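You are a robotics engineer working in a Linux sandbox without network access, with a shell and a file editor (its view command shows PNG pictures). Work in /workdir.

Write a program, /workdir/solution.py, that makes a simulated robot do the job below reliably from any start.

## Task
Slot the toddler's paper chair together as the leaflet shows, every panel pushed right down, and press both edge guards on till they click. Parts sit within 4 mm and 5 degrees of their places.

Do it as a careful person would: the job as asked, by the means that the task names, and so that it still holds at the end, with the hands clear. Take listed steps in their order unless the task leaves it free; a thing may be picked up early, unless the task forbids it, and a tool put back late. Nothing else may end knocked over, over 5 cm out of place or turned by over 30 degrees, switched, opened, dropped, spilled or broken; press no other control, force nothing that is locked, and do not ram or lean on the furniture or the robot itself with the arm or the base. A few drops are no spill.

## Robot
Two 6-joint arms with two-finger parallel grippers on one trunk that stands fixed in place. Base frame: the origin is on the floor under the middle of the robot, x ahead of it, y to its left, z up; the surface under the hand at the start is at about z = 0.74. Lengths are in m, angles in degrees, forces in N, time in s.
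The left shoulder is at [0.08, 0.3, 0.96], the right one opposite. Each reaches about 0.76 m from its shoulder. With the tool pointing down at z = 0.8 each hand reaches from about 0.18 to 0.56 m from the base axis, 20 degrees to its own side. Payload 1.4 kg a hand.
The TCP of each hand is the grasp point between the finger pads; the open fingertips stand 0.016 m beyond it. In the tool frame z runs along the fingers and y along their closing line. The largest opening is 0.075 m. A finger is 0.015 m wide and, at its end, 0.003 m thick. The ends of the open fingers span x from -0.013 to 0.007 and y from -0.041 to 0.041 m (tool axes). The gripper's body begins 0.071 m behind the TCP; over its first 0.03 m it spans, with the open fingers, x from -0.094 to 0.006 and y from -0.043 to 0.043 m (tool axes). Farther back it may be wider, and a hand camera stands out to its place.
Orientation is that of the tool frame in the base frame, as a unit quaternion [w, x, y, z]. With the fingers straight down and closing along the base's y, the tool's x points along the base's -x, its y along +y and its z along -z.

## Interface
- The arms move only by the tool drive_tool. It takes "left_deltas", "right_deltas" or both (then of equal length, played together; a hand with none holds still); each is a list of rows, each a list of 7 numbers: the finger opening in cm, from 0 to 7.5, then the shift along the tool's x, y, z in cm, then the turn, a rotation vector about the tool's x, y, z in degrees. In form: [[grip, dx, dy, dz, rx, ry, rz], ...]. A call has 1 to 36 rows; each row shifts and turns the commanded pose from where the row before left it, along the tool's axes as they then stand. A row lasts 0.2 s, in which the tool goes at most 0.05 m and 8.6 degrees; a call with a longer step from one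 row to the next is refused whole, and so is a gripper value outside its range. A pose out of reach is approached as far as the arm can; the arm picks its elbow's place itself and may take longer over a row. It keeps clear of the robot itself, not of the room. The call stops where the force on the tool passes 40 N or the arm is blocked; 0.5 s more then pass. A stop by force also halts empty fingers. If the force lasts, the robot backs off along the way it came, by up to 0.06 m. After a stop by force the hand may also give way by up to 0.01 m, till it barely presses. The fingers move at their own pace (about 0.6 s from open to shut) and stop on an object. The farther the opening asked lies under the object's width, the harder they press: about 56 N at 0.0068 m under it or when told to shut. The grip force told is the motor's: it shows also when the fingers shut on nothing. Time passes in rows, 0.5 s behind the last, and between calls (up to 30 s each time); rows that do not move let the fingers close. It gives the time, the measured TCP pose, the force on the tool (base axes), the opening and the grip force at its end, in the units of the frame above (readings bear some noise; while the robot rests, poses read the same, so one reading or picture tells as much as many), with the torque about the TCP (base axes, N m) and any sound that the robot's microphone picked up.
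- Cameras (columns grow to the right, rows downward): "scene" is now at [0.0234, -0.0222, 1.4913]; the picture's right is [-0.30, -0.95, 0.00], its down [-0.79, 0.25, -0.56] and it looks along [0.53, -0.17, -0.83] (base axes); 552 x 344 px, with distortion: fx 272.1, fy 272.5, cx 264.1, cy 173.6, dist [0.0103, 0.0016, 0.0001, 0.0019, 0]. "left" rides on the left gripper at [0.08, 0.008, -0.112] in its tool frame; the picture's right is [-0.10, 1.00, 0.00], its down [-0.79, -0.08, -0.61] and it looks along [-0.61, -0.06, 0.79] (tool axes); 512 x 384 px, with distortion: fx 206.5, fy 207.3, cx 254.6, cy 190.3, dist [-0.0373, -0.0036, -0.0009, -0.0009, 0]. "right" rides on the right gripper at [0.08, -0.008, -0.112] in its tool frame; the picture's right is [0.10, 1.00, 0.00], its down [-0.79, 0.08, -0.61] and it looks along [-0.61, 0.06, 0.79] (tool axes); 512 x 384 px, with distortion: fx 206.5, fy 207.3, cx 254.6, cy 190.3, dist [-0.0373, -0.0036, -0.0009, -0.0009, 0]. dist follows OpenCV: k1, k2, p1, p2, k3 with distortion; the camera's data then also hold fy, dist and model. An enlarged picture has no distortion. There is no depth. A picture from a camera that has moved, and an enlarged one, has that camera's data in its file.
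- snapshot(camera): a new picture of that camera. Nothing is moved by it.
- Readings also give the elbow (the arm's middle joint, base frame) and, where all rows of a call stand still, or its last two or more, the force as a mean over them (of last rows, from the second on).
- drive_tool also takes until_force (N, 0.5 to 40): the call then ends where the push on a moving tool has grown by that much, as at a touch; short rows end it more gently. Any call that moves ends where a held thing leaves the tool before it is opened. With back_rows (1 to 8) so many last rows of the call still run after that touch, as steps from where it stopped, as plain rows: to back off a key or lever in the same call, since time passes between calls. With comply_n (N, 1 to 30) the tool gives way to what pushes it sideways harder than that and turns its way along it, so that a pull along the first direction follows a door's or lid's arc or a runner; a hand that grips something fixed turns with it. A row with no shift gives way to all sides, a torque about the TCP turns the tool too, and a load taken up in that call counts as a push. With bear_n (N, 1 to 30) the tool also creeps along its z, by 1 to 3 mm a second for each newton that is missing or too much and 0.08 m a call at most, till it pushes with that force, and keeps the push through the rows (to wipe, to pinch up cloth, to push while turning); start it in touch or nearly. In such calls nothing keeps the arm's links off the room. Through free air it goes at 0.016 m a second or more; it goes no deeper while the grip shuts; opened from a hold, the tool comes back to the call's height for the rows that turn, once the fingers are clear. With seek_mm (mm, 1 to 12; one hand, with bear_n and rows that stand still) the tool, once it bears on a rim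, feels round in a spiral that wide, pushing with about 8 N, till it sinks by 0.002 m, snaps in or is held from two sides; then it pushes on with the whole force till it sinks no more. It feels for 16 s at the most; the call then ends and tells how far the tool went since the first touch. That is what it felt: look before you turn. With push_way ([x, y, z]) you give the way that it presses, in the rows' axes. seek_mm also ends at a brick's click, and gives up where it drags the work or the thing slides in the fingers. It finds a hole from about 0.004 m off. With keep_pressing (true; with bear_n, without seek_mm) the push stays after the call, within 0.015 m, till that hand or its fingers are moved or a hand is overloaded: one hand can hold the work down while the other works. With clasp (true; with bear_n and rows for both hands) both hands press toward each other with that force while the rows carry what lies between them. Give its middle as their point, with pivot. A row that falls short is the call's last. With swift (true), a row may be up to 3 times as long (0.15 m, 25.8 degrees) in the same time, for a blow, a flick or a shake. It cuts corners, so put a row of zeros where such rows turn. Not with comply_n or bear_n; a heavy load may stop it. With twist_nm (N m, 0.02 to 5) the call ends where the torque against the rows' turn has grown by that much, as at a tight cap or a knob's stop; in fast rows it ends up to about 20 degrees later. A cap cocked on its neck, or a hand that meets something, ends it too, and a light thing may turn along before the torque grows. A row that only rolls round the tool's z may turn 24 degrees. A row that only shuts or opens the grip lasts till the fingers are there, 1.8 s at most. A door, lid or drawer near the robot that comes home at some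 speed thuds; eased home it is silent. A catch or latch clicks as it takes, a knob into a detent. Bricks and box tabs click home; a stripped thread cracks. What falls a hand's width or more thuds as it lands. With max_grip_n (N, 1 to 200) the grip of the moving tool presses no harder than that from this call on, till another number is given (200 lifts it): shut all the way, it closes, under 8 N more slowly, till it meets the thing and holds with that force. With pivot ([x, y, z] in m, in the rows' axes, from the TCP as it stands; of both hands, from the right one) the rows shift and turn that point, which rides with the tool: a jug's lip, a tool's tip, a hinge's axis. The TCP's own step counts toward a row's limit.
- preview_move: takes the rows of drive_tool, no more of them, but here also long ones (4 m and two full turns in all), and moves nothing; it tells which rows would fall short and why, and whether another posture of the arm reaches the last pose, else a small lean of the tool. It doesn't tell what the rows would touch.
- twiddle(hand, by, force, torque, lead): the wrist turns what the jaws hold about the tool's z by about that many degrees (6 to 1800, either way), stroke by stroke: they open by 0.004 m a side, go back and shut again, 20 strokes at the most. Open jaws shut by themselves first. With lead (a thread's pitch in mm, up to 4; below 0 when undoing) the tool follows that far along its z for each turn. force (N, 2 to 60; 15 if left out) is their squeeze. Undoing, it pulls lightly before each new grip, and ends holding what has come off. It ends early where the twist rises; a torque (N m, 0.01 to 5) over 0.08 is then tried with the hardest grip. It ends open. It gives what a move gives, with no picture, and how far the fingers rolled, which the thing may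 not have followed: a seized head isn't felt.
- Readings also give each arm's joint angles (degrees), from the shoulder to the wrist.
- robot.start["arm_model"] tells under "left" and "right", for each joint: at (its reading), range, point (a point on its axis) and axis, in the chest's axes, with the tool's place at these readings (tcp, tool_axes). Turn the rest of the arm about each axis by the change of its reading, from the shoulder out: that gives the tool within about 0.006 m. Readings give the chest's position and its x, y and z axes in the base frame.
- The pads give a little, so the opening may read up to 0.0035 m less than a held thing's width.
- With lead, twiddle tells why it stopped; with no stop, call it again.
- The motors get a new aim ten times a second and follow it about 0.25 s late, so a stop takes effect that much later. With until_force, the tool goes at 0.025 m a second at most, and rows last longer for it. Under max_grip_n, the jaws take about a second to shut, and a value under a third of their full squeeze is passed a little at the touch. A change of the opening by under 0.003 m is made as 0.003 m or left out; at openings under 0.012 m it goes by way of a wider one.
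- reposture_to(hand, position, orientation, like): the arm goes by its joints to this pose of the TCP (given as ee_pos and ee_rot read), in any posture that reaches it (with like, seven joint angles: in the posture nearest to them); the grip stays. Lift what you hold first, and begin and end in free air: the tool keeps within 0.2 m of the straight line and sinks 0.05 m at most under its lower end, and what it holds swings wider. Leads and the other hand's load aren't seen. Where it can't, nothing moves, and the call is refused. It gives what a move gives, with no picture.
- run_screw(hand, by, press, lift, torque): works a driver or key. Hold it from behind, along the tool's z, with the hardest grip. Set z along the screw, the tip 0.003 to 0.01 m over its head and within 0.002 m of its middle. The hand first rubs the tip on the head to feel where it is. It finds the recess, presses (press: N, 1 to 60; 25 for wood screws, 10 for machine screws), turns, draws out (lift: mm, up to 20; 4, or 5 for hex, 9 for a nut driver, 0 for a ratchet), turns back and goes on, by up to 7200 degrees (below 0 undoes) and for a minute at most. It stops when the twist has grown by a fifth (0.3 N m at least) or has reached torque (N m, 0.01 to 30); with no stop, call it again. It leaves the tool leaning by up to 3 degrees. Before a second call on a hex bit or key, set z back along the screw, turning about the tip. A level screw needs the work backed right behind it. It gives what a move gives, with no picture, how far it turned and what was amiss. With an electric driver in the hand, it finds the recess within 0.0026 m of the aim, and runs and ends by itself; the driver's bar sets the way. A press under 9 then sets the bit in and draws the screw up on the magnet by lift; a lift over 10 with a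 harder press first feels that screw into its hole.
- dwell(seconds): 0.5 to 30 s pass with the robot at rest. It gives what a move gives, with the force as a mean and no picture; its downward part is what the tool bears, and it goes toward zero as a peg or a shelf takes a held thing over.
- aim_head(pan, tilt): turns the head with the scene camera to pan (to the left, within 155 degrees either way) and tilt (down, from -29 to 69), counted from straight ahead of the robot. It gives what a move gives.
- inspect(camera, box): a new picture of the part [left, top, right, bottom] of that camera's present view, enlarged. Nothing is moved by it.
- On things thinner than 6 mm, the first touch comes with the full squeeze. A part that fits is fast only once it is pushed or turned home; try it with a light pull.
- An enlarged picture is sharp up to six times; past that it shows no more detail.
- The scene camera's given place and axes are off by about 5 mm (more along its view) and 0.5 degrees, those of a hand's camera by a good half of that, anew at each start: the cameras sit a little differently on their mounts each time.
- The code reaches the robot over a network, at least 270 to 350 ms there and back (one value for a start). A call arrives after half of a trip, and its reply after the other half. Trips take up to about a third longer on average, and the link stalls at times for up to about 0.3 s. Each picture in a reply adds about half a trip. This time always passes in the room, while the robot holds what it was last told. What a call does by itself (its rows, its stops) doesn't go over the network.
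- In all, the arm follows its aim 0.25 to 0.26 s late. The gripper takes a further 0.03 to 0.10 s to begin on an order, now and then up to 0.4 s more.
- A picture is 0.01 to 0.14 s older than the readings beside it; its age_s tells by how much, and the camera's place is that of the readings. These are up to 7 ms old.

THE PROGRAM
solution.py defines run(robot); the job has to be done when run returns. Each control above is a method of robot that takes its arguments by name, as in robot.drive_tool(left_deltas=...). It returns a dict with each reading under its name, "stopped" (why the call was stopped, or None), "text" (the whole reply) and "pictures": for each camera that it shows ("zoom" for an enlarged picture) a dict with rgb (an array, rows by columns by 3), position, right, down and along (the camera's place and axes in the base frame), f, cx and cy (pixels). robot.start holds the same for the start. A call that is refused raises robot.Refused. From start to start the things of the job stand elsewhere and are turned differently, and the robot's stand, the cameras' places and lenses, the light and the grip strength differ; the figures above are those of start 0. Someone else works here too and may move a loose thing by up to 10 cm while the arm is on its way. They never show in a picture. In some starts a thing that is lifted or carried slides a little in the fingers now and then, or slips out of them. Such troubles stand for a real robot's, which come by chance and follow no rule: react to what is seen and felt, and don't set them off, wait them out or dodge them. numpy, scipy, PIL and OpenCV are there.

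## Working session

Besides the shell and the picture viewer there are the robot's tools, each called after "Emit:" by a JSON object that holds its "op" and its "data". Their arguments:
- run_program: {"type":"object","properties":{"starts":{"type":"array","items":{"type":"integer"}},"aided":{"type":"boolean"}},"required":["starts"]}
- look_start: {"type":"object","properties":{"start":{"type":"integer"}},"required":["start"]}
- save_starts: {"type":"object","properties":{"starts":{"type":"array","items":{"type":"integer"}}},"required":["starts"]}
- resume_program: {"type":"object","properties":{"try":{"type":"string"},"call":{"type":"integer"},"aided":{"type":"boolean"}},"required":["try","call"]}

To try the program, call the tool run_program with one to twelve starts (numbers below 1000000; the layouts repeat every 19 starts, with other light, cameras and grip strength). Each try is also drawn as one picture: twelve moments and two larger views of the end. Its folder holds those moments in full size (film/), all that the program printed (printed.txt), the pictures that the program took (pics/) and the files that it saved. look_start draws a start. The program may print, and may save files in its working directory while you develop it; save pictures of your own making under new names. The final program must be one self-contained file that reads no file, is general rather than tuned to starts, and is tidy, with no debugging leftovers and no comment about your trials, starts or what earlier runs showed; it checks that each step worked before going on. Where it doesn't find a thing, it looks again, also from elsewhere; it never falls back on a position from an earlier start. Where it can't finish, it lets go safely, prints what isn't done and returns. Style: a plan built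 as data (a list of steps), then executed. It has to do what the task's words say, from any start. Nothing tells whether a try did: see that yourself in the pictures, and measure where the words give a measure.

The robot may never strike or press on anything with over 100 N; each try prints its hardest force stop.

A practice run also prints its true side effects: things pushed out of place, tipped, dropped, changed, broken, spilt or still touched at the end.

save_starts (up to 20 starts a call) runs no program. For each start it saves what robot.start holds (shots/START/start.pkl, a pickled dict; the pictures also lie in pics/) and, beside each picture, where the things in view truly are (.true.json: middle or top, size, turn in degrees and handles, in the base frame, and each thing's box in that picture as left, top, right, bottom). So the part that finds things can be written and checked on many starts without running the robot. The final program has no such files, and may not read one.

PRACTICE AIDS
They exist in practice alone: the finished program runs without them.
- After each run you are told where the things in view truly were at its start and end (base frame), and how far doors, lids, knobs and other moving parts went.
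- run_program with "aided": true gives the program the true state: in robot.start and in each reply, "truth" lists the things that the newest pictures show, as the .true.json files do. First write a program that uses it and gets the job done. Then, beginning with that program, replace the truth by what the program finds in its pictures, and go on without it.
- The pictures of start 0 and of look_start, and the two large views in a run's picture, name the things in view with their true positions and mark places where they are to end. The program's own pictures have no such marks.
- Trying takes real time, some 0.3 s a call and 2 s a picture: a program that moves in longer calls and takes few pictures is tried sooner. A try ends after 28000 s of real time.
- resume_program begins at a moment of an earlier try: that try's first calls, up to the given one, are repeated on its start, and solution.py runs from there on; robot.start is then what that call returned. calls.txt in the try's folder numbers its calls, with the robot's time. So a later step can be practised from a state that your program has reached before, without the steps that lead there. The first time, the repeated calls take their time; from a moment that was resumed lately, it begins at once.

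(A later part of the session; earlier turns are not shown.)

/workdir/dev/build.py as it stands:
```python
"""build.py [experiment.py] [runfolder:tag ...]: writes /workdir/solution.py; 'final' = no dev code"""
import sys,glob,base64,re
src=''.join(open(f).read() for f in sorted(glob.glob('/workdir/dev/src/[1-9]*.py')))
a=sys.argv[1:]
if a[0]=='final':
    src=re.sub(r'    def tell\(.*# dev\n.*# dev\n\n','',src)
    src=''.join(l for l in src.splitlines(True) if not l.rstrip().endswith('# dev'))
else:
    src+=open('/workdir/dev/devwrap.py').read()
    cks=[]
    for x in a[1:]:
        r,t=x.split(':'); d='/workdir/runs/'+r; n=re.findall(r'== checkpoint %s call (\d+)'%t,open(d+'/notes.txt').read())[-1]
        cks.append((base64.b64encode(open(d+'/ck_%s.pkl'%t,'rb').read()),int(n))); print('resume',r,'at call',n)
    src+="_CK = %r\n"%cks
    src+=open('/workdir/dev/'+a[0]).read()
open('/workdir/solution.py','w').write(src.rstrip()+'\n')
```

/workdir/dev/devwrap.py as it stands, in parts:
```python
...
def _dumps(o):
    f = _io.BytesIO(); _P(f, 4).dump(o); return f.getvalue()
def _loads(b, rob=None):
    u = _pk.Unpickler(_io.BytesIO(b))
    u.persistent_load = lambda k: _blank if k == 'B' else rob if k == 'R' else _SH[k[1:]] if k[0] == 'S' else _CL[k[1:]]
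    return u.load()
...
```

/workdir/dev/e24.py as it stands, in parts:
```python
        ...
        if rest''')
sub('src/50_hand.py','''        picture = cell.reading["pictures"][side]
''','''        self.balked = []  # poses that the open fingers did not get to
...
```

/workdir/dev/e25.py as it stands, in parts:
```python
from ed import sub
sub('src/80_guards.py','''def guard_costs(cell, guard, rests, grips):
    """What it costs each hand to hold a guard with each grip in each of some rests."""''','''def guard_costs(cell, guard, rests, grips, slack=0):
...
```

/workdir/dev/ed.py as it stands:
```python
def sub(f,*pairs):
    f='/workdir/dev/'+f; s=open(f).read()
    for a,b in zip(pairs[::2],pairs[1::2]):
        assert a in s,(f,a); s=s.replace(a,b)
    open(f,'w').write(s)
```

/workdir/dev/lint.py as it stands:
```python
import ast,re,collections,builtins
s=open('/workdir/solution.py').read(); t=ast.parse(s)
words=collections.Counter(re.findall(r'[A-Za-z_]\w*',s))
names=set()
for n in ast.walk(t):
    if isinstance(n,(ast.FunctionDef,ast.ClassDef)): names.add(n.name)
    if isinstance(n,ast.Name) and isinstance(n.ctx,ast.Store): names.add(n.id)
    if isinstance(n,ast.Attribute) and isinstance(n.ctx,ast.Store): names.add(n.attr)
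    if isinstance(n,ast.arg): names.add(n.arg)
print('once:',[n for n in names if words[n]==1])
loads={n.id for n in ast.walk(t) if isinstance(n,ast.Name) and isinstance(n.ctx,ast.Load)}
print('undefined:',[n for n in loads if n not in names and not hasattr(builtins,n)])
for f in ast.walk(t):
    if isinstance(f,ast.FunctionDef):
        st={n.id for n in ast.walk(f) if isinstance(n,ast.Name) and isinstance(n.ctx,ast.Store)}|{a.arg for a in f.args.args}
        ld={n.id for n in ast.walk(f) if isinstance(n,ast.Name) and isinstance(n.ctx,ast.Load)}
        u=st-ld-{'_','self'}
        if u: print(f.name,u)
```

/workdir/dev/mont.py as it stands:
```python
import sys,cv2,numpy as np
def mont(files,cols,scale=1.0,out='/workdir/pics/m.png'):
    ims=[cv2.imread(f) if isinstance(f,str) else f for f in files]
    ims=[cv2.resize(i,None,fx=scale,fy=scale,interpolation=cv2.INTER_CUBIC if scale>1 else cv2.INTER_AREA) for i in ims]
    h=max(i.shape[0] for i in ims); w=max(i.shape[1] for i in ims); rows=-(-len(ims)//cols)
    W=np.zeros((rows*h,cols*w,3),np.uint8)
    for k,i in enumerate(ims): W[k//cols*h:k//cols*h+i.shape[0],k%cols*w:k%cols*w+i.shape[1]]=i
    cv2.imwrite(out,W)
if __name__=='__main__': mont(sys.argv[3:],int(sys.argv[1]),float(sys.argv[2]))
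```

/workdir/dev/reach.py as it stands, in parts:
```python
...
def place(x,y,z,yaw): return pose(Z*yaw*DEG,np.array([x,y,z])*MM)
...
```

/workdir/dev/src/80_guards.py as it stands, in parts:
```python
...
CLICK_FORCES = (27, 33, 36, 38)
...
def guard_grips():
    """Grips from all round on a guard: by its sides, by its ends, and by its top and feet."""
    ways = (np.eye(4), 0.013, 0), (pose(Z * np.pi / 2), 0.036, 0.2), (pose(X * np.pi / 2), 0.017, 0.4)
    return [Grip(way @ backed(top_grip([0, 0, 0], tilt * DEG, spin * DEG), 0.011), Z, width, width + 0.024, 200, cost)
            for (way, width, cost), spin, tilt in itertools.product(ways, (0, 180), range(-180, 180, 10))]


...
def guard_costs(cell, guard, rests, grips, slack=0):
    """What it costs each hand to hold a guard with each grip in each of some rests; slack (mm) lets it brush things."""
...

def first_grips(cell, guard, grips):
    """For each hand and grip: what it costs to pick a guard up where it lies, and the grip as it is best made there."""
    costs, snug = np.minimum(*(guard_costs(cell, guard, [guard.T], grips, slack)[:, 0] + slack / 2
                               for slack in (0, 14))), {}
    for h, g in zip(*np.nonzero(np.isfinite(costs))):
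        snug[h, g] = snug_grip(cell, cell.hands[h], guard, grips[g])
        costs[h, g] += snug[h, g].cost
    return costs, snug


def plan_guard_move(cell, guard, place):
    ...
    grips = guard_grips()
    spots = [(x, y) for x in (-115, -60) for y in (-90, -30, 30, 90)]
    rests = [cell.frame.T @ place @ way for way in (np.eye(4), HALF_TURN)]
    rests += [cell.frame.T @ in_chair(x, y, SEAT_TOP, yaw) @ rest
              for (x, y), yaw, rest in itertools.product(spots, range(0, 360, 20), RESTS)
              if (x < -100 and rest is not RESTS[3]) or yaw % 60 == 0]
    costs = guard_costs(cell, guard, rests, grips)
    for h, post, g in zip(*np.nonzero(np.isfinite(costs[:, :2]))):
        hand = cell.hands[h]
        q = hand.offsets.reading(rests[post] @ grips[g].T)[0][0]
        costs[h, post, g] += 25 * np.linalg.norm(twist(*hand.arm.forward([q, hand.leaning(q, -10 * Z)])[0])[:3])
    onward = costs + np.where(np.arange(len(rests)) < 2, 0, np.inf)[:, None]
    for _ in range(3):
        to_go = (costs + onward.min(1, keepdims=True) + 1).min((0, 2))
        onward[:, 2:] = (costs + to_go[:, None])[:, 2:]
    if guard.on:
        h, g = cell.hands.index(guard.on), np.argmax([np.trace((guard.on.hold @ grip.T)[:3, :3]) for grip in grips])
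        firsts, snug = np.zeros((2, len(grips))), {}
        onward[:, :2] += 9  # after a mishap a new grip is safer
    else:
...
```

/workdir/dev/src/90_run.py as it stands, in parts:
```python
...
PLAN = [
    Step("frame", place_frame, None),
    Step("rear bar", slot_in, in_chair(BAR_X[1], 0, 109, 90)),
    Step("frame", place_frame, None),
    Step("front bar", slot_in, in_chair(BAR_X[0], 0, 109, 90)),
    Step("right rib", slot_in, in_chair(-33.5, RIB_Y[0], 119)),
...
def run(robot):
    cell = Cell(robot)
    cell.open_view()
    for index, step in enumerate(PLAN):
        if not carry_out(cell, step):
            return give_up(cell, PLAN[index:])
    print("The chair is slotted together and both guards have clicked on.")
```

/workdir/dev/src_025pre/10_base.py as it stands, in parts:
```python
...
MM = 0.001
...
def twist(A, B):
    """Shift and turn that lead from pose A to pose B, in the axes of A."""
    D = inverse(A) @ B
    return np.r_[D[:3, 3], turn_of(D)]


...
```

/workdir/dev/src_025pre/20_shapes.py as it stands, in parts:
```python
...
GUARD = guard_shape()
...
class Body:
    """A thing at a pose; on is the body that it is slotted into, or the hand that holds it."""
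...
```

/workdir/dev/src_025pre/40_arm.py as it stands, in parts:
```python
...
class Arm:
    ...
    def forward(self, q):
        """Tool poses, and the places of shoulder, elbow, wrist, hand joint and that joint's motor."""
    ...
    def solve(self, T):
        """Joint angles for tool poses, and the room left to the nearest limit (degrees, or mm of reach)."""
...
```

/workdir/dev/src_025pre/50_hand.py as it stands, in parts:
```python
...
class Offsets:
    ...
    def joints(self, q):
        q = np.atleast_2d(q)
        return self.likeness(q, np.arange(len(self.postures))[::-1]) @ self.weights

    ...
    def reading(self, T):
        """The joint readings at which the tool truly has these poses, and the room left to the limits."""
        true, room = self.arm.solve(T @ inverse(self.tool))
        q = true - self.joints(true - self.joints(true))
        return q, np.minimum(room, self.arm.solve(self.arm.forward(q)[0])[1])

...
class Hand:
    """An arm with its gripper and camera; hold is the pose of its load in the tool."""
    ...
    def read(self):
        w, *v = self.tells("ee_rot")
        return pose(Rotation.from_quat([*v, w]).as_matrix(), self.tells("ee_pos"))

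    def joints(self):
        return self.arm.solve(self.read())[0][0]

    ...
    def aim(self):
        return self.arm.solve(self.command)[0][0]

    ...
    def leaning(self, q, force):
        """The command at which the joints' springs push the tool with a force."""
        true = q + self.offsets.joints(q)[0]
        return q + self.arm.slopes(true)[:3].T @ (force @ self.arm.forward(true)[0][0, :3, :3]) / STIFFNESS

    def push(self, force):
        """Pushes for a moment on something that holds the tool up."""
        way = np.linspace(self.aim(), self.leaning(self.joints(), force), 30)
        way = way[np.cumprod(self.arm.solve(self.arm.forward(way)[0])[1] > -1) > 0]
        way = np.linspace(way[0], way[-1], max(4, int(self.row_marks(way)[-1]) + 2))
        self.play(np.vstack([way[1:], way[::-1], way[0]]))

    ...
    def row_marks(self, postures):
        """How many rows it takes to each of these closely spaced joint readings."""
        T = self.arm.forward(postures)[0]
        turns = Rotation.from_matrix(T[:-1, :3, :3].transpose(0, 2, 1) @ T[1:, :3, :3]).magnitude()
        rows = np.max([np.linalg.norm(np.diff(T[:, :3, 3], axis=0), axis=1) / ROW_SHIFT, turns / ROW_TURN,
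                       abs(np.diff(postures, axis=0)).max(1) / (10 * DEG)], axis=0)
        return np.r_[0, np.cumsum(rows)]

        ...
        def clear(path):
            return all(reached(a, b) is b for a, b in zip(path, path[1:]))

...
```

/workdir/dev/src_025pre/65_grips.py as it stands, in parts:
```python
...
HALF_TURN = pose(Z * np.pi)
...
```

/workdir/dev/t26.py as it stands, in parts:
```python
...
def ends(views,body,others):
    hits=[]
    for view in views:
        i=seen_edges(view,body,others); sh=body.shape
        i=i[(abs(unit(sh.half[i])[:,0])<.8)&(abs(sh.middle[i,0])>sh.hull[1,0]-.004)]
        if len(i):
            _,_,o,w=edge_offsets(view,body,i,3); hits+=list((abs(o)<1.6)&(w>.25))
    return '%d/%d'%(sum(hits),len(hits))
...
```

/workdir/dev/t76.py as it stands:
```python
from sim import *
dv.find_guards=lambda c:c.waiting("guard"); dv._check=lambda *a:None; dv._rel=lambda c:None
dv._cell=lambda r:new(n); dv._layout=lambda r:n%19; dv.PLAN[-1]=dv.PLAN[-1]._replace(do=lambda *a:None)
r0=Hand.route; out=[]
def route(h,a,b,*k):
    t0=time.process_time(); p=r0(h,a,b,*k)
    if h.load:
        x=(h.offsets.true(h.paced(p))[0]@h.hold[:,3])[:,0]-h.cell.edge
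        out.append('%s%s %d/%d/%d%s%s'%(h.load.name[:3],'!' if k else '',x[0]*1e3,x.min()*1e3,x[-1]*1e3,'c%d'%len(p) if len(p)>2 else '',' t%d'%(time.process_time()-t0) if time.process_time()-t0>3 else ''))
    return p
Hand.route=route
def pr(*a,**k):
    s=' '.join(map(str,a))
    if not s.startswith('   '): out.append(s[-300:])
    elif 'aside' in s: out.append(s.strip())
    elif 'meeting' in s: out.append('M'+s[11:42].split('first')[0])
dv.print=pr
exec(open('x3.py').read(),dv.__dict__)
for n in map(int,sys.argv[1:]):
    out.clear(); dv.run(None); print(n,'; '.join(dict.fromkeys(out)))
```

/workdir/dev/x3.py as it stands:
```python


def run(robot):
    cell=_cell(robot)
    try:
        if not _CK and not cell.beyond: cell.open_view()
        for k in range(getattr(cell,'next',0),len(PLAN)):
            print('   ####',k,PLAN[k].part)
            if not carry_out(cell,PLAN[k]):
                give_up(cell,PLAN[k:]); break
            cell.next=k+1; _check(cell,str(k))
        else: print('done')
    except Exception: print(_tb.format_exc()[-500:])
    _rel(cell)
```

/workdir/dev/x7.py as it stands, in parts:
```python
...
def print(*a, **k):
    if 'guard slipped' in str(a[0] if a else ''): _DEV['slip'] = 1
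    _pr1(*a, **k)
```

```bash
cd /workdir/dev; ls ../runs/*/ck_13.pkl | sed 's/.*runs.//; s/.ck_13.pkl//' | tr '\n' ' '; cat > t94.py <<'E'
from dv import *
import dv
for f in sorted(glob.glob('/workdir/runs/02[0-4]*/ck_13.pkl')):
    try: cell=dv._loads(open(f,'rb').read())
    except Exception as e: print(f,e); continue
    grips=guard_grips(); out=[]
    for step in PLAN[14:16]:
        rests=[cell.frame.T@step.place@way for way in (np.eye(4),HALF_TURN)]
        guard=Body('guard',GUARD,rests[0],'green')
        try: costs=guard_costs(cell,guard,rests,grips)
        except Exception as e: print(f,repr(e)); break
        rows=[]
        for h,post,g in zip(*np.nonzero(np.isfinite(costs))):
            hand=cell.hands[h]; q=hand.offsets.reading(rests[post]@grips[g].T)[0][0]
            c=costs[h,post,g]+25*np.linalg.norm(twist(*hand.arm.forward([q,hand.leaning(q,-10*Z)])[0])[:3])
            way=np.linspace(q,hand.leaning(q,-38*Z),39); n=np.cumprod(hand.arm.solve(hand.arm.forward(way)[0])[1]>-1).sum()-1
            rows.append((round(c,1),'lr'[h],round(grips[g].width/MM),int(n)))
        rows.sort(); N=np.array([r[3] for r in rows])
        out.append('n=%d weak(<27)=%d (<33)=%d best %s'%(len(rows),(N<27).sum(),(N<33).sum(),' '.join('%s%s%d:%d'%r for r in rows[:12:2])))
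    print(f.split('/')[-2],' | '.join(out))
E
python3 t94.py
```

```text
011_start24 014_start41 016_start57 017_start81 017_start89 018_start101 018_start103 018_start97 018_start99 019_start30 019_start31 019_start36 019_start37 020_start29 020_start34 020_start73 021_start103 021_start115 021_start123 021_start99 022_start134 022_start142 022_start147 022_start149 024_start152 024_start164 024_start169 024_start170 020_start29 n=18 weak(<27)=0 (<33)=0 best 2.5r13:38 2.9r13:38 3.1r13:38 3.2l13:38 3.3r13:38 3.4l13:38 | n=28 weak(<27)=0 (<33)=0 best 2.3l13:38 2.4l36:38 2.5l13:38 2.5l36:38 2.7l13:38 2.7l13:38
020_start34 n=16 weak(<27)=0 (<33)=0 best 2.5r13:38 2.9r13:38 3.1r13:38 3.3r13:38 3.4r13:38 3.4r13:38 | n=30 weak(<27)=2 (<33)=2 best 2.5l13:38 2.5l36:17 2.5l36:38 2.7l13:38 2.8l13:38 2.8l13:38
020_start73 n=22 weak(<27)=0 (<33)=0 best 2.7r13:38 2.8l13:38 2.8l13:38 2.9l13:38 2.9l13:38 2.9l13:38 | n=16 weak(<27)=0 (<33)=0 best 2.4l13:38 2.7l13:38 3.0l13:38 3.0l13:38 3.2l13:38 3.2l13:38
021_start103 n=20 weak(<27)=0 (<33)=0 best 2.7r13:38 3.0l13:38 3.0r13:38 3.1l13:38 3.1l13:38 3.1l13:38 | n=18 weak(<27)=0 (<33)=0 best 2.5l13:38 2.8l13:38 3.0l13:38 3.2l13:38 3.2l13:38 3.2r13:38
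021_start115 n=14 weak(<27)=0 (<33)=0 best 2.9r13:38 3.2r13:38 3.3r13:38 3.4r13:38 3.4r13:38 3.4r13:38 | n=20 weak(<27)=0 (<33)=0 best 3.2l13:38 3.2r13:38 3.2r13:38 3.3l13:38 3.3r13:38 3.3r13:38
021_start123 n=14 weak(<27)=0 (<33)=0 best 2.6r13:38 3.0r13:38 3.2r13:38 3.4r13:38 3.5r13:38 3.5r13:38 | n=24 weak(<27)=2 (<33)=2 best 3.1l13:38 3.1l36:10 3.1r13:38 3.2l13:38 3.2l13:38 3.2l13:38
021_start99 n=16 weak(<27)=0 (<33)=0 best 3.0r13:38 3.1l13:38 3.2l13:38 3.3r13:38 3.5r13:38 3.5r13:38 | n=24 weak(<27)=0 (<33)=0 best 2.6l13:38 2.8l13:38 2.9l13:38 2.9l13:38 3.0l13:38 3.0l13:38
022_start134 n=14 weak(<27)=0 (<33)=0 best 2.7r13:38 2.9r13:38 3.1r13:38 3.3r13:38 3.3r13:38 3.4r13:38 | n=20 weak(<27)=0 (<33)=0 best 3.1l13:38 3.1r13:38 3.1r13:38 3.2l13:38 3.2r13:38 3.2r13:38
022_start142 n=14 weak(<27)=0 (<33)=0 best 2.6r13:38 2.9r13:38 3.2r13:38 3.4r13:38 3.4r13:38 3.5r13:38 | n=28 weak(<27)=2 (<33)=2 best 2.7l13:38 2.7l36:38 2.9l13:38 2.9l36:11 3.0l13:38 3.0l13:38
022_start147 n=22 weak(<27)=0 (<33)=0 best 2.7r13:38 2.8r13:38 3.0r13:38 3.1l13:38 3.1l13:38 3.1l13:38 | n=20 weak(<27)=0 (<33)=0 best 2.5l13:38 2.8l13:38 3.0l13:38 3.1r13:38 3.2l13:38 3.2l13:38
022_start149 n=28 weak(<27)=2 (<33)=2 best 2.6l13:38 2.6r13:38 2.8l13:38 2.8l13:38 2.8l13:38 2.8l13:38 | n=16 weak(<27)=0 (<33)=0 best 2.1l13:38 2.4l13:38 2.8l13:38 3.0l13:38 3.2l13:38 3.2l13:38
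024_start152 n=14 weak(<27)=0 (<33)=0 best 2.5r13:38 2.8r13:38 3.1r13:38 3.3r13:38 3.3r13:38 3.4r13:38 | n=32 weak(<27)=2 (<33)=2 best 2.6l13:38 2.7l13:38 2.7l36:38 2.8l13:38 2.8l13:38 2.8l13:38
024_start164 n=22 weak(<27)=0 (<33)=0 best 2.4r13:38 2.7r13:38 2.9r13:38 3.0r13:38 3.0r13:38 3.1l13:38 | n=20 weak(<27)=0 (<33)=0 best 2.5l13:38 2.8l13:38 3.0r13:38 3.0r13:38 3.1l13:38 3.1r13:38
024_start169 n=20 weak(<27)=0 (<33)=0 best 2.8l13:38 2.9l13:38 2.9l13:38 2.9r13:38 3.0l13:38 3.2r13:38 | n=26 weak(<27)=0 (<33)=0 best 2.3l13:38 2.5l36:38 2.6l13:38 2.8l13:38 2.9l13:38 2.9l13:38
024_start170 n=22 weak(<27)=0 (<33)=0 best 2.7r13:38 2.9l13:38 2.9r13:38 3.0l13:38 3.0l13:38 3.0l13:38 | n=20 weak(<27)=0 (<33)=0 best 2.5l13:38 2.7l13:38 2.9l13:38 3.1l13:38 3.1l13:38 3.1l13:38
```

```bash
cd /workdir/dev; python3 - <<'E'
from ed import sub
sub('src/50_hand.py',
'''    def push(self, force):
        """Pushes for a moment on something that holds the tool up."""
        way = np.linspace(self.aim(), self.leaning(self.joints(), force), 30)
        way = way[np.cumprod(self.arm.solve(self.arm.forward(way)[0])[1] > -1) > 0]
        way = np.linspace(way[0], way[-1], max(4, int(self.row_marks(way)[-1]) + 2))
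''',
'''    def in_range(self, postures):
        """For joint readings along a way: which of them come before the first that is out of the joints' range."""
        return np.cumprod(self.arm.solve(self.arm.forward(postures)[0])[1] > -1) > 0

    def push(self, force):
        """Pushes for a moment on something that holds the tool up."""
        way = np.linspace(self.aim(), self.leaning(self.joints(), force), 30)
        way = way[self.in_range(way)]
        way = np.linspace(way[0], way[-1], max(4, int(self.row_marks(way)[-1]) + 2))
''')
sub('src/80_guards.py',
'''def first_grips(cell, guard, grips):''',
'''def press_cost(hand, T):
    """How badly a hand presses down at a tool pose: by how far its wrist gives, and how soon a joint's range ends."""
    q = hand.offsets.reading(T)[0][0]
    give = twist(*hand.arm.forward([q, hand.leaning(q, -10 * Z)])[0])[:3]
    share = hand.in_range(np.linspace(q, hand.leaning(q, -CLICK_FORCES[-1] * Z), 30)).mean()
    return 25 * np.linalg.norm(give) + 30 * (1 - share)


def first_grips(cell, guard, grips):''',
'''        hand = cell.hands[h]
        q = hand.offsets.reading(rests[post] @ grips[g].T)[0][0]
        costs[h, post, g] += 25 * np.linalg.norm(twist(*hand.arm.forward([q, hand.leaning(q, -10 * Z)])[0])[:3])
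''','''        costs[h, post, g] += press_cost(cell.hands[h], rests[post] @ grips[g].T)
''')
E
cat src/70_panels.py src/75_slats.py src/85_frame.py | grep -v '# dev$'
```

```text
# ---------------------------------------------------------------- slotting parts in from above

ALONG, ACROSS = 0, 1
SEATED_SPREAD = spread([1.2, 0.8, 5], [1.0, 1.5, 0.3])


def slotting_ease(cell, hand, part, place, grips):
    """For the two ways round in which a part fits its place, and for each grip: how easily a hand gets it there."""
    kind, obstacles = KINDS[part.shape], cell.fixtures(part)
    return np.array([hand.ease((raised(poses, kind.release), kind.width + 0.012, obstacles),
                               (raised(poses, kind.catches[0] + 0.025), kind.width, obstacles))
                     for poses in (tool_poses(cell.frame.T @ way, grips) for way in (place, place @ HALF_TURN))])


def slotting_grips(cell, hand, part, place):
    """The grips by the top with which a hand gets a part into its place, the best first."""
    grips = top_grips(part.shape)
    ease = slotting_ease(cell, hand, part, place, grips).max(0)
    return sorted((grip._replace(cost=grip.cost + 12 - e, final=True) for grip, e in zip(grips, ease) if e > 2),
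                  key=lambda grip: grip.cost)


def plan_top_grip(cell, hand, part, place):
    """The best grip for taking a part and slotting it in, and its ease."""
    kind, grips, plumb = KINDS[part.shape], top_grips(part.shape), righted(part, part.shape.hull[1, 2])
    if 3 * DEG < abs(lean_of(part)) < 20 * DEG:
        grips = grips + [grip._replace(T=plumb @ grip.T, back=part.T[2, :3], cost=grip.cost + 3) for grip in grips]
    poses = tool_poses(part.T, grips)
    ease = hand.ease((poses, kind.opening, cell.fixtures(part)), (raised(poses, 0.1), kind.opening, []),
                     (tool_poses(part.T, grips, 0.065), kind.opening, []))
    if not part.on and part.shape is not CHANNEL:
        ease[fingertip_gaps(cell, part, grips) < 1] = -99
    grips, ease = list(itertools.compress(grips, ease > -3)), ease[ease > -3]
    if not grips:
        return -99, None
    ease = np.minimum(ease, slotting_ease(cell, hand, part, place, grips).max(0))
    k = np.where(ease > 4, ease - 0.7 * np.array([grip.cost for grip in grips]), ease - 4).argmax()
    return ease[k], grips[k]._replace(final=True)


def post_watcher(cell, hand, spot, busy=(), steep=0.45):
    """Takes an idle hand to where its camera looks across the chair at a spot in it, clear of the busy bodies."""
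    if np.array_equal(hand.watching, spot):
        return
    random, count, target = np.random.default_rng(0), 5000, apply(cell.frame.T, spot)
    aside = random.uniform((-0.15, 0.13, 0.02), (0.03, 0.42, 0.22 + steep - 0.45), (count, 3)) * [1, hand.arm.sign, 1]
    eyes, distances = apply(cell.frame.T, spot + aside), np.linalg.norm(aside, axis=1)
    sights = unit(target - eyes)
    rays = unit(hand.camera.rays(random.uniform((0.22, 0.15), (0.78, 0.3), (count, 2)) * hand.camera.size))
    turns = (Rotation.from_rotvec(sights * random.uniform(-np.pi, np.pi, (count, 1)))
             * Rotation.from_rotvec(unit(np.cross(rays, sights)) * np.arccos((rays * sights).sum(1, keepdims=True))))
    poses = np.tile(np.eye(4), (count, 1, 1))
    poses[:, :3, :3], poses[:, :3, 3] = turns.as_matrix(), eyes - turns.apply(hand.camera.T[:3, 3])
    q, room = hand.offsets.reading(poses)
    costs = (7 * abs(aside[:, 0]) / distances + 8 * distances + 7 * steep * abs(aside[:, 2] / distances - steep)
             + 0.5 * np.linalg.norm(q - hand.joints(), axis=1) + 100 * (room < 6))
    best = np.argsort(costs)[:min(300, (room >= 6).sum())]
    if len(best):
        best = best[hand.room(q[best], [*cell.obstacles(hand), *busy], hand_balls(hand.opening)) > 0.035][:20]
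    if not len(best):
        raise Trouble(f"the {hand.side} hand finds no place to watch from")
    posts = apply(cell.frame.T, [(spot[0], y, spot[2]) for y in (-0.14, -0.1, 0.1, 0.14)])
    beside = apply(cell.frame.T, spot + np.outer((-0.017, 0.017), X))
    landmarks = apply(cell.frame.T, FRAME.middle[FRAME.middle[:, 2] > SEAT * MM])
    for k in best:
        own = hand.bodies(q[k])
        shown = hand.camera.holds(hand.camera.project(apply(inverse(poses[k]), landmarks)))
        costs[k] += (8 * hidden(beside, eyes[k], [*busy]).mean() + 2 * hidden(posts, cell.wide.T[:3, 3], own).sum()
                     - 3 * (shown & ~hidden(landmarks, eyes[k], [own[0], *busy])).mean())
    k = best[costs[best].argmin()]
    hand.travel(q[k])
    hand.watching = spot


def holding(cell, hand, place, height=0.0):
    """The tool pose at which a hand holds its load so high above a place in the chair."""
    return raised(cell.frame.T @ place @ inverse(hand.hold), height)


def lower_in(cell, hand, place, catches, release, look_anew, within=3 * MM):
    """Lowers the held part into its slots in stages, to release above its place.

    catches are the heights at which it can come down on a rim, each with the axis along which it is then likely off.
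    There it is lifted a little, looked at and tried beside that spot.
    """
    part, beside, top = hand.load, np.zeros(3), catches[0][0]

    def above(height):
        return holding(cell, hand, place @ shift(beside), height)

    def lower(height):
        hand.straight(above(height), onward=True)
        return twist(cell.frame.T @ place @ shift(beside), part.T)[:3]

    def passes(catch):
        goal = max(catch - 0.014, release)
        if hand.where()[2, 3] > above(catch + 0.009)[2, 3] and np.linalg.norm(lower(catch + 0.006)[:2]) > within / 2.5:
            lower(catch + 0.003)
        past, last = max(goal + 0.004, catch - MM - 2 * within), np.inf
        while (height := lower(goal)[2]) > past and height < last - 1.5 * MM:
            last = height
        return height <= past

    hand.travel(shift(-cell.frame.T[:3, 0] * 0.01) @ above(top + 0.03 + 0.015 * hand.offsets.doubt(above(top))))
    close_in(hand, lambda: above(top + 0.014), look_anew, within)
    if part.shape is CHANNEL:  # the fingertips come down on its neighbours
        release = max(release, CHANNEL.hull[1, 2] - apply(inverse(hand.hold), FINGER_OUTLINE)[:, 2].min() + MM)
    for catch, axis in catches:
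        nudges = iter((0, 1, -1, 2, -2))
        while not passes(catch):
            hand.straight(above(catch + 0.014))
            nudge = next(nudges, None)
            if nudge is None:
                hand.straight(above(top + 0.02))
                raise Trouble(f"the {part.name} does not go into its slots")
            look_anew()
            beside[axis] = nudge * within
            hand.settle(above(catch + 0.014), within / 3)
    if catches[-1][0] - 0.014 > release + MM:
        lower(release)


def height_off(cell, part, place):
    """How far a part stands above or below its place, at its middle or halfway to an end."""
    points = part.shape.corners * [0.5, 0, 0]
    return abs(apply(part.T, points) - apply(cell.frame.T @ place, points))[:, 2].max()


def look_at_seat(cell, hand, part, place):
    """Finds a part that was let go at a place. Returns the share of its edges that agree."""
    views = cell.observe(hand, around(cell, part))
    return match(Freedom([part], part.T, SEATED_SPREAD), views, [part], cell.things, (0.3, 1, 3), 0.8)


def press_down(cell, part, place):
    """Presses with closed fingers on the top of a part, toward its higher end. Returns the hand that did it."""
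    options = list(itertools.product((0, 25, 75, 100), (-20, -10, 0, 10, 20, 30, 65, 75, 85), (90, -90)))
    top, end = part.shape.hull[1, 2], np.sign(part.T[2, 0]) or 1
    best_spot = 100 if abs(part.T[2, 0]) > DEG else 0
    touches = np.array([top_grip([end * spot * MM, 0, top], tilt * DEG, spin * DEG)
                        @ shift([0.002, 0, -0.015] if tilt < 45 else [-0.005, 0, -0.007])
                        for spot, tilt, spin in options])
    poses = part.T @ touches
    costs = np.array([abs(tilt) / 30 + abs(spot - best_spot) / 40 for spot, tilt, _ in options])
    ease = np.array([hand.ease((raised(poses, 0.04), 0, []), (poses, 0, cell.fixtures(part))) for hand in cell.hands])
    h, k = np.unravel_index((ease - costs * (ease > 4) - 8 * (ease <= 4)).argmax(), ease.shape)
    if ease[h, k] < 0:
        raise Trouble(f"the top of the {part.name} cannot be reached")
    hand, touch = cell.hands[h], inverse(cell.frame.T) @ poses[k]
    cell.make_way(hand)
    hand.travel(raised(poses[k], 0.04), 0)
    close_in(hand, lambda: raised(cell.frame.T @ touch, 0.02), lambda: look(cell, hand, around(cell, part)))
    for height in (0.008, -0.006):
        hand.straight(raised(cell.frame.T @ touch, height), onward=True)
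    hand.push(-8 * Z)
    hand.rise(0.045)
    return hand


def see_home(cell, hand, part, place, find=look_at_seat, mend=press_down):
    """Makes sure that a part is right down in its slots."""
    for attempt in range(4):
        hand = mend(cell, part, place) if attempt else hand
        part.T = cell.frame.T @ place
        share = find(cell, hand, part, place)
        if share < 0.5:
            break
        if height_off(cell, part, place) < 3.2 * MM:
            return
    part.on = None
    raise Trouble(f"the {part.name} is not seen right down in its slots")


def take_by_top(cell, hand, parts, place):
    """Picks up the handiest of these parts, if the hand can slot it in with the same grip."""
    (ease, grip), part = max(((plan_top_grip(cell, hand, part, place), part) for part in parts),
                             key=lambda option: min(option[0][0], 6) + 100 * option[1].T[1, 3])
    if ease >= (0 if part.on or part.shape is CHANNEL and abs(lean_of(part)) < 30 * DEG else 4):
        cell.make_way(hand)
        pick_up(cell, hand, part, grip)
    return part


def fetch(cell, name, place):
    """Gets a part of this name into a hand, by its top. One that has fallen over goes by both hands."""
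    part = cell.holder() and cell.holder().load
    if not part:
        parts, hand = cell.waiting(name), getattr(cell, KINDS[SHAPES[name]].side)
        get_bearings(cell, hand, parts[0].on or parts[len(parts) // 2])
        part = take_by_top(cell, hand, parts, place)
        if not hand.load:
            get_bearings(cell, cell.other(hand), cell.frame)
            take_by_top(cell, cell.other(hand), [part], place)
    if not cell.holder() or not cell.holder().last_grip.final:
        pass_along(cell, part, {hand: slotting_grips(cell, hand, part, place) for hand in cell.hands})
        cell.make_way(cell.holder())


def slot_in(cell, name, place):
    """Lowers a cross bar, rib or channel into its slots."""
    kind = KINDS[SHAPES[name]]
    hand = getattr(cell, kind.side)
    if not cell.placed(name, place):
        fetch(cell, name, place)
        hand = cell.holder()
        part, grip = hand.load, hand.last_grip._replace(T=inverse(hand.hold))
        way = (place, place @ HALF_TURN)[slotting_ease(cell, hand, part, place, [grip]).argmax()]
        lower_in(cell, hand, way, list(zip(kind.catches, (ACROSS, ALONG))), kind.release,
                 lambda: look(cell, hand, around(cell, part)))
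        let_go(hand, cell.frame)
        part.T = cell.frame.T @ place
        hand.straight(raised(hand.where(), 0.055))
    see_home(cell, hand, cell.placed(name, place), place)


def around(cell, part):
    """Points that the scene camera should take in to show a part and the chair under it."""
    seat = list(itertools.product((-0.148, 0.148), (-0.125, 0.125), [SEAT * MM - 0.04]))
    return np.vstack([part.corners(), apply(cell.frame.T, seat)])


def cube_round(point, reach=0.03):
    return point + reach * np.array(list(itertools.product((-1, 1), repeat=3)))


def in_chair(x, y, z, turn=0):
    return pose(Z * turn * DEG, np.array([x, y, z]) * MM)


# ---------------------------------------------------------------- back slats

SLAT_WIDTH = 0.052
SLAT_NOTCH = 0.016
SLAT_RELEASE = 0.019
HELD_SLAT_SPREAD = spread(4, [1, 1, 1])
SEATED_SLAT_SPREAD = spread([2.5, 0.5, 3], [0.7, 0.8, 0.15])
SLAT_SEATS = [np.eye(4), *(shift([s * 0.005, 0, SLAT_NOTCH]) for s in (-1, 1)),  # home, beside its notches, one end up
              *(pose(Y * s * SLAT_NOTCH / 0.24, Z * SLAT_NOTCH / 2) for s in (-1, 1))]


def slat_stroke(place):
    """How far above its place a slat is clear of its slots."""
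    step_top = max(box[1, 2] for box in FRAME.boxes if abs(box[1, 0] - place[0, 3] + 4 * MM) < MM)
    return step_top + SLAT_WIDTH / 2 - place[2, 3]


def plan_edge_grips(cell, slat, place, pitch=5):
    """How easily the right hand gets a slat to its place, and its best grips for that, across the long edges.

    The fingers point only a little down, or the slat may topple between them.
    """
    grips = []
    for spot, swing in itertools.product(range(-30, 31, 15), range(-30, 31, 10)):
        T = backed(pose(Z * swing * DEG, X * spot * MM) @ pose(-X * (90 + pitch) * DEG) @ HALF_TURN, 0.004)
        grips.append(Grip(T, -T[:3, 2], SLAT_WIDTH, 0.075, EDGE_FORCE, abs(spot) / 15 + abs(swing) / 8, True))
    poses, obstacles = tool_poses(cell.frame.T @ place, grips), cell.fixtures(slat)
    lowest = raised(poses, SLAT_RELEASE + 0.006)  # the lower finger may come close to what is under it
    ease = cell.right.ease((lowest, SLAT_WIDTH + 0.006, obstacles),
                           (backed(lowest, 0.03), SLAT_WIDTH + 0.006, obstacles),
                           (raised(poses, slat_stroke(place) + 0.025), SLAT_WIDTH, obstacles))
    costs = np.array([grip.cost for grip in grips]) + 2 * (12 - ease)
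    order = np.argsort(costs)
    return ease[order[0]], [grips[k]._replace(cost=costs[k]) for k in order[:8] if costs[k] < costs.min() + 5]


def slot_mouth(place):
    """The middle of the upper end of a slat's left slot."""
    return np.array([place[0, 3], SIDE_Y * MM, place[2, 3] + slat_stroke(place) - SLAT_WIDTH / 2])


def watch_slat(cell, slat, place, sigma, guesses):
    """Measures a slat from beyond its left end. Returns the share of its edges that agree."""
    mouth = apply(cell.frame.T, slot_mouth(place))
    detail = np.vstack([slat.corners(), cube_round(mouth)])
    return cell.measure(cell.left, slat, sigma, around(cell, slat), detail, guesses)


def find_seated_slat(cell, _, slat, place):
    if cell.left.watching is None:
        cell.make_way(cell.left)
    post_watcher(cell, cell.left, slot_mouth(place))
    return watch_slat(cell, slat, place, SEATED_SLAT_SPREAD, SLAT_SEATS)


def watch_held_slat(cell, slat, place):
    if watch_slat(cell, slat, place, HELD_SLAT_SPREAD, SLAT_SEATS[:1]) < 0.55:
        raise Unclear(f"the {slat.name} is not seen over its slots")


def draw_out(hand):
    """Draws the lower finger from under a slat. It sinks meanwhile, so that it cannot bind and drag the chair along."""
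    T = hand.where()
    back = -unit(T[:3, 2] * [1, 1, 0])
    hand.straight(shift(0.016 * back - 0.004 * Z) @ T, 0.03, onward=True)
    hand.straight(shift(0.012 * back) @ backed(hand.where(), 0.03), 0.05, onward=True)


def release_slat(cell, slat, place):
    """Shifts a slat in its slots till it stands over its notches, and lets it drop into them."""
    hand = cell.right
    for _ in range(3):
        watch_held_slat(cell, slat, place)
        off = twist(cell.frame.T @ place, slat.T)
        if abs(off[0]) < 1.5 * MM:
            break
        hand.settle(shift(-off[0] * slat.T[:3, 0] + max(0, SLAT_RELEASE - off[2]) * Z) @ hand.where())
    let_go(hand, cell.frame, 0.004)
    slat.T = cell.frame.T @ place
    hand.opening += 0.003
    draw_out(hand)


def lower_slat(cell, slat, place):
    """Lowers a slat by its edges till the slots guide it, while the left hand watches."""
    hand, stroke = cell.right, slat_stroke(place)
    busy = hand.bodies_at(holding(cell, hand, place, stroke + 0.04), holding(cell, hand, place))
    post_watcher(cell, cell.left, slot_mouth(place), busy)
    lower_in(cell, hand, place, [(stroke, ALONG), (stroke - SLAT_NOTCH, ACROSS)], SLAT_RELEASE,
             lambda: watch_held_slat(cell, slat, place))
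    release_slat(cell, slat, place)


def mend_slat(cell, slat, place):
    """Presses a slat down; one that sits beside its notches is taken by the edges again and moved over them."""
    off, hand, balls = twist(cell.frame.T @ place, slat.T), cell.right, hand_balls(cell.right.opening)
    if clearance(carried(hand.where()[None], balls), balls[:, 3], [slat])[0] < 0.01:
        draw_out(hand)
        return hand
    if off[2] < SLAT_NOTCH - 0.004:
        return press_down(cell, slat, place)
    grip = plan_edge_grips(cell, slat, place, pitch=15)[1][0]
    hand.take(slat, grasp(cell, hand, slat, grip._replace(opening=SLAT_WIDTH + 0.012)))
    hand.settle(raised(hand.where(), 0.004))
    release_slat(cell, slat, place)
    return hand


def slot_slat(cell, name, place):
    """Brings a back slat to its slots by way of both hands."""
    if not cell.placed(name, place):
        slat = cell.waiting(name)[0]
        if not cell.right.load or not cell.right.last_grip.final:
            ease, grips = plan_edge_grips(cell, slat, place)
            if ease < 0:
                raise Trouble(f"the place of the {name} cannot be reached")
            if slat.on is not cell.stand:
                grips += [grip._replace(T=HALF_TURN @ grip.T, back=HALF_TURN[:3, :3] @ grip.back) for grip in grips]
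            pass_along(cell, slat, {cell.left: [], cell.right: grips})
        if cell.right.hold[2, 1] < 0:
            cell.right.take(slat, cell.right.hold @ HALF_TURN)
        lower_slat(cell, slat, place)
    see_home(cell, cell.left, cell.placed(name, place), place, find_seated_slat, mend_slat)


# ---------------------------------------------------------------- pulling the frame within reach

FOOTPRINT = np.array([(x, y, 5) for x in np.linspace(-148, 148, 16) for y in (-SIDE_Y - 3, SIDE_Y + 3)]) * MM


def step_ease(cell, step):
    """How easily a step can be done with the frame where it is now."""
    if step.do is put_guard_on:
        poses = tool_poses(cell.frame.T @ step.place, [grip for grip in guard_grips() if grip.width < 0.015])
        stations = (raised(poses, 0.03), 0.03, []), (poses, 0.03, cell.fixtures())
        return max(hand.ease(*stations).max() for hand in cell.hands)
    parts = cell.waiting(step.part)
    if step.do is slot_slat:
        return plan_edge_grips(cell, parts[0], step.place)[0]
    things = cell.things
    part = sorted(parts, key=lambda part: part.T[1, 3])[-1 if step.place[0, 3] < -0.1 else 0]
    cell.things = [b for b in things if b is part or not b.on]
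    ease = plan_top_grip(cell, getattr(cell, KINDS[part.shape].side), part, step.place)[0]
    cell.things = things
    return ease


def best_frame_pose(cell, steps):
    """The nearest pose with a free way to it at which the frame is in easy reach for all steps and well on the table.

    Returns None if that is where it stands.
    """
    home, steps, chair = cell.frame.T, list(steps), cell.group(cell.frame)
    neighbours = [b for b in cell.fixtures() if b is not TABLE and b not in chair]
    outline = np.vstack([FOOTPRINT, FOOTPRINT + Z * 0.035, *(apply(inverse(home), b.corners()) for b in chair[1:])])

    def gap(poses):
        return clearance(carried(poses, outline), np.zeros(len(outline)), neighbours)

    moves = np.array(list(itertools.product(range(-195, 91, 15), range(-45, 46, 15), [0], [0], [0], range(-28, 29, 4))))
    ways = np.array([[moved(home, move * spread(share, share)) for move in moves] for share in (0.3, 0.65, 1)])
    overhang = cell.edge - carried(ways[-1], FOOTPRINT)[..., 0].min(1)
    overhang -= 0.02 if chair[1:] else 0.085  # the empty frame has its weight at the back
    costs = np.hypot(moves[:, 0], moves[:, 1]) / 40 + abs(moves[:, 5]) / 12 + moves.any(1) + overhang.clip(0) / 0.014
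    free = np.min([gap(poses) for poses in ways], axis=0) >= min(0.014, gap(home[None])[0] - 2 * MM)
    best = -np.inf, None
    for k in sorted(np.flatnonzero(free), key=costs.item):
        merit = 10 - costs[k]
        for step in steps[:]:
            if merit <= best[0]:
                break
            cell.put(cell.frame, ways[-1, k])
            ease = step_ease(cell, step) - costs[k] + 2 * (not moves[k].any())
            if ease < merit:
                merit = ease
                steps.sort(key=lambda other: other is not step)
        if merit > best[0]:
            best = merit, ways[-1, k] if moves[k].any() else None
    cell.put(cell.frame, home)
    return best[1]


def drag_frame(cell, goal):
    """Takes the frame by the top edge of a side and slides it over the table."""
    options = list(itertools.product((-58.5, -8.5), range(-20, 61, 10), (0, 180)))
    choices = []
    for hand in cell.hands:
        grips = np.array([top_grip(np.array([x, hand.arm.sign * SIDE_Y, SEAT - 8]) * MM, tilt * DEG, spin * DEG)
                          for x, tilt, spin in options])
        others = [body for body in cell.fixtures() if body not in cell.group(cell.frame)]
        ease = hand.ease((raised(cell.frame.T @ grips, 0.075), 0.026, []),
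                         (cell.frame.T @ grips, 0.026, cell.fixtures()), (goal @ grips, 0.026, others))
        choices += [(e - abs(tilt - 20) / 20 + x / 50, hand, grip)
                    for e, grip, (x, tilt, _) in zip(ease, grips, options)]
    _, hand, grip = max(choices, key=lambda choice: choice[0])
    cell.make_way(hand)
    get_bearings(cell, hand, cell.frame)
    start = cell.frame.T
    grasp(cell, hand, cell.frame, Grip(grip, Z, 0.006, 0.026, 200, 0))
    hand.straight(goal @ inverse(start) @ hand.offsets.true(hand.aim())[0][0], until_force=20)
    hand.grip(0.026)
    cell.put(cell.frame, goal)
    hand.straight(raised(hand.where(), 0.05))
    hand.park()
    cell.survey()


def place_frame(cell, *_):
    """Looks the table over, and slides the frame if a place in it is out of reach or if it juts out over the table."""
    if not cell.beyond:
        cell.survey()
    for _ in range(3):
        goal = best_frame_pose(cell, [s for s in PLAN if s.place is not None and not cell.placed(s.part, s.place)])
        if goal is None:
            return
        drag_frame(cell, goal)
```

```bash
cd /workdir/dev; (timeout 560 python3 t76.py 12 > /tmp/a.txt 2>&1 &); timeout 560 python3 t76.py 1 > /tmp/b.txt 2>&1; sleep 15; tail -c 330 /tmp/a.txt; echo; tail -c 330 /tmp/b.txt; echo; python3 build.py final; python3 lint.py; awk 'length>120' ../solution.py | wc -l; wc -l ../solution.py; grep -n "print(\|open(\|# dev\|pickle" ../solution.py
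```

```text
 212/155/155c5; gre 166/166/303c6; Mleft 0 -15 [0.34 0.   1.06] fir; yel 217/156/156c4; yel 162/162/325c6; Mleft 0 -60 [0.38 0.06 1.  ] fir; red 213/158/195c7; red 208/208/347c7; gua 90/90/113c7; gua 127/127/349c3; gua 99/99/113c6; guard: the left arm finds no clear way; gua 133/18/18c3; gua 40/40/113c5; gua 132/132/353c3; done

8/78/78c10 t3; cha 199/2/2c7; cha 213/52/52c8; cha 218/102/102c6 t3; cha 220/96/152c8 t4; Mleft 0 -30 [ 0.42 -0.06  0.97] ; gre 217/77/77c8; gre 87/87/194c3; Mleft 0 -60 [0.42 0.06 0.97] fir; yel 202/77/77c4; yel 90/90/216c5 t3; red 204/74/77c8; red 90/90/238c4; gua 90/6/6c5; gua 24/24/239c6; gua 87/7/7c5; gua 21/21/244c3; done

once: ['run']
undefined: ['functools', 'collections', 'itertools', 'trouble', 'block_diag', 'contextlib', 'Rotation', 'cv2', 'refusal', 'np']
look_at_seat {'place'}
press_down {'place'}
0
2789 ../solution.py
2766:            print(f"{step.part}: {trouble}")
2780:    print("Not done:", ", ".join(step.part for step in steps))
2789:    print("The chair is slotted together and both guards have clicked on.")
```

```bash
cd /workdir/dev; cat t76.py; cat sim.py | head -70
```

```text
from sim import *
dv.find_guards=lambda c:c.waiting("guard"); dv._check=lambda *a:None; dv._rel=lambda c:None
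dv._cell=lambda r:new(n); dv._layout=lambda r:n%19; dv.PLAN[-1]=dv.PLAN[-1]._replace(do=lambda *a:None)
r0=Hand.route; out=[]
def route(h,a,b,*k):
    t0=time.process_time(); p=r0(h,a,b,*k)
    if h.load:
        x=(h.offsets.true(h.paced(p))[0]@h.hold[:,3])[:,0]-h.cell.edge
        out.append('%s%s %d/%d/%d%s%s'%(h.load.name[:3],'!' if k else '',x[0]*1e3,x.min()*1e3,x[-1]*1e3,'c%d'%len(p) if len(p)>2 else '',' t%d'%(time.process_time()-t0) if time.process_time()-t0>3 else ''))
    return p
Hand.route=route
def pr(*a,**k):
    s=' '.join(map(str,a))
    if not s.startswith('   '): out.append(s[-300:])
    elif 'aside' in s: out.append(s.strip())
    elif 'meeting' in s: out.append('M'+s[11:42].split('first')[0])
dv.print=pr
exec(open('x3.py').read(),dv.__dict__)
for n in map(int,sys.argv[1:]):
    out.clear(); dv.run(None); print(n,'; '.join(dict.fromkeys(out)))
"""kinematic mock, no vision"""
from dv import *
import dv
class Mock:
    class Refused(Exception): pass
    def __init__(s,n):
        s.start=pickle.load(open(f'/workdir/shots/{n}/start.pkl','rb')); s.n=n
        s.truth=json.load(open(f'/workdir/shots/{n}/pics/000_scene.true.json'))['things']
        s.r=dict(s.start,text='',stopped=None); s.clock=0; s.told=dict(left=1,right=1); s.calls=0; s.width=lambda h:0
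        s.T={h:pose(Rotation.from_quat([*s.r[h+'_ee_rot'][1:],s.r[h+'_ee_rot'][0]]).as_matrix(),s.r[h+'_ee_pos']) for h in('left','right')}
    def drive_tool(s,left_deltas=(),right_deltas=(),**k):
        s.r=dict(s.r); s.clock+=.85+.2*max(len(left_deltas),len(right_deltas)); s.calls+=1
        for h,rows in(('left',left_deltas),('right',right_deltas)):
            assert len(rows)<=36
            for r in rows:
                assert np.linalg.norm(r[1:4])<=5 and np.linalg.norm(r[4:])<=8.6 and 0<=r[0]<=7.5,r
                if 'until_force' in k: s.clock+=max(0,np.linalg.norm(r[1:4])/2.5-.2)
                s.T[h]=s.T[h]@pose(np.radians(r[4:]),np.array(r[1:4])/100); s.r[h+'_opening']=r[0]/100 or (s.width(h) if s.told[h] else s.r[h+'_opening']); s.told[h]=r[0]
            q=Rotation.from_matrix(s.T[h][:3,:3]).as_quat(); s.r[h+'_ee_pos']=s.T[h][:3,3].copy(); s.r[h+'_ee_rot']=[q[3],*q[:3]]
        return s.r
    def __getattr__(s,n): return lambda **k:s.r
def survey(c):
    if c.beyond: return
    c.wide=Body("v",None,shift([.03,0,1.49]))
    g=lambda n:[t for t in c.robot.truth if n in t['name']]
    c.frame.T=tpose(g('frame')[0],90,.74); b=dict(min(g('bar'),key=lambda t:t['centre'][1])); b['yaw']=(b['yaw']+90)%180-90
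    M=tpose(b,0,.74)@shift([0,.119,0])@inverse(c.stand.T)
    for m in c.group(c.stand): m.T=M@m.T
    for t in g('channel'):
        t=dict(t); t['yaw']=(t['yaw']+90)%180-90; c.things.append(Body('channel',CHANNEL,tpose(t)@pose(X*t['tilt']*DEG*(-1 if t['centre'][1]>c.frame.T[1,3]-.3 else 1))))
    for t in g('guard'): c.things.append(Body('guard',GUARD,tpose(t,90)@pose(X*t['tilt']*DEG*np.random.default_rng(int(t['yaw'])+200).choice([-1,1])),'green'))
    c.beyond=c.unknown_ground()
    w=c.wide; p=c.robot.start['pictures']['scene']; c.wide=View(p,camera_pose(p)); c.edge=c.table_edge(); c.wide=w
def observe(c,hand,*a,**k):
    c.robot.clock+=1.5
    hand.offsets.learn(hand.joints(),hand.read(),np.diag(spread(1,.2)**2)); return []
def patch():
    Cell.wide=None
    Cell.survey=survey; Cell.observe=observe; dv.agreement=lambda *a,**k:(1,100); dv.match=lambda *a:1; dv.find_guards=lambda c:c.waiting("guard")
def new(n):
    patch(); m=Mock(n); c=Cell(m)
    def width(h):
        T=m.T[h]; o=[b for b in c.things if b.shape not in(FRAME,STAND)]
        b=min(o,key=lambda b:clearance(T[None,None,:3,3],np.zeros(1),[b])[0]); y=abs(inverse(b.T)[:3,:3]@T[:3,1])
        return getattr(c,h).last_grip.width-.001
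    m.width=width; c.open_view(); c.survey(); return c
def prefill(cell,slats=0):
    chans=sorted([b for b in cell.things if b.shape is CHANNEL],key=lambda b:-b.T[1,3])
    plan=[(cell.named(n),in_chair(x,0,109,90)) for n,x in(('rear bar',BAR_X[1]),('front bar',BAR_X[0]))]
    plan+=[(cell.named(n),in_chair(-33.5,y,119)) for n,y in zip(('right rib','middle rib','left rib'),RIB_Y)]
    plan+=[(b,in_chair(x,0,133.5,90)) for b,x in zip(chans,CHANNEL_X[::-1])]
    plan+=[(cell.named(n+' slat'),in_chair(x,0,f+10,-90)) for n,x,f in zip(('green','yellow','red'),SLAT_X,SLAT_FOOT)][:slats]
    for p,T in plan: p.T=cell.frame.T@T; p.on=cell.frame
def why(hand,T,opening,obs):
    q,room=hand.offsets.reading(T); P,j=hand.offsets.true(q); balls=hand_balls(opening); balls[balls[:,2]>-.03,3]-=.008
    links,radii=hand.arm.link_balls(j); rid=carried(P,balls)
    own=np.linalg.norm(rid[:,::3,None]-links[:,None,:7],axis=3)-balls[::3,3,None]-radii[:7]
    o=[(b.name,k,round(c*1e3)) for b in obs for k,c in (('h',clearance(rid,balls[:,3],[b])[0]),('l',clearance(links,radii,[b])[0])) if c<.015]
    print('q',(q[0]/DEG).round(),'room',room.round(),'own',round(own.min()*1e3+10),np.unravel_index(own.argmin(),own.shape)[1:],o)
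Cell.measure=lambda c,hand,*a:(observe(c,hand),1)[1]
_push=Hand.push
def _p(h,f):
    _push(h,f)
    if np.linalg.norm(f)>20 and h.load and h.load.shape is GUARD: raise Clicked('x')
Hand.push=_p
Hand.align_camera=lambda h:None
Cell.find_furniture=lambda c:None
Cell.named=lambda c,n:next(b for b in c.things if b.name==n)
Cell.head_view=lambda *a:None
```

```bash
cd /workdir/dev; cat > t95.py <<'E'
from sim import *
import dv
src=open('t76.py').read().split('for n in map')[0].replace('from sim import *','')
exec(src)
r1=Hand.route
def route2(h,a,b,*k):
    try: return r1(h,a,b,*k)
    except Trouble:
        if not k:
            rob=h.cell.robot; h.cell.robot=None
            open('/tmp/noway_%d.pkl'%n,'wb').write(dv._dumps((h.cell,h,a,b))); h.cell.robot=rob
            print('NOWAY',n,h.side,flush=True)
        raise
Hand.route=route2
for n in map(int,sys.argv[1:]):
    out.clear(); dv.run(None); print(n,[o for o in out if ':' in o or o=='done'],flush=True)
E
(timeout 560 python3 t95.py 0 3 > /tmp/a.txt 2>&1 &); timeout 560 python3 t95.py 12; cat /tmp/a.txt
```

```text
NOWAY 12 left
12 ['guard: the left arm finds no clear way', 'done']
0 ['done']
```

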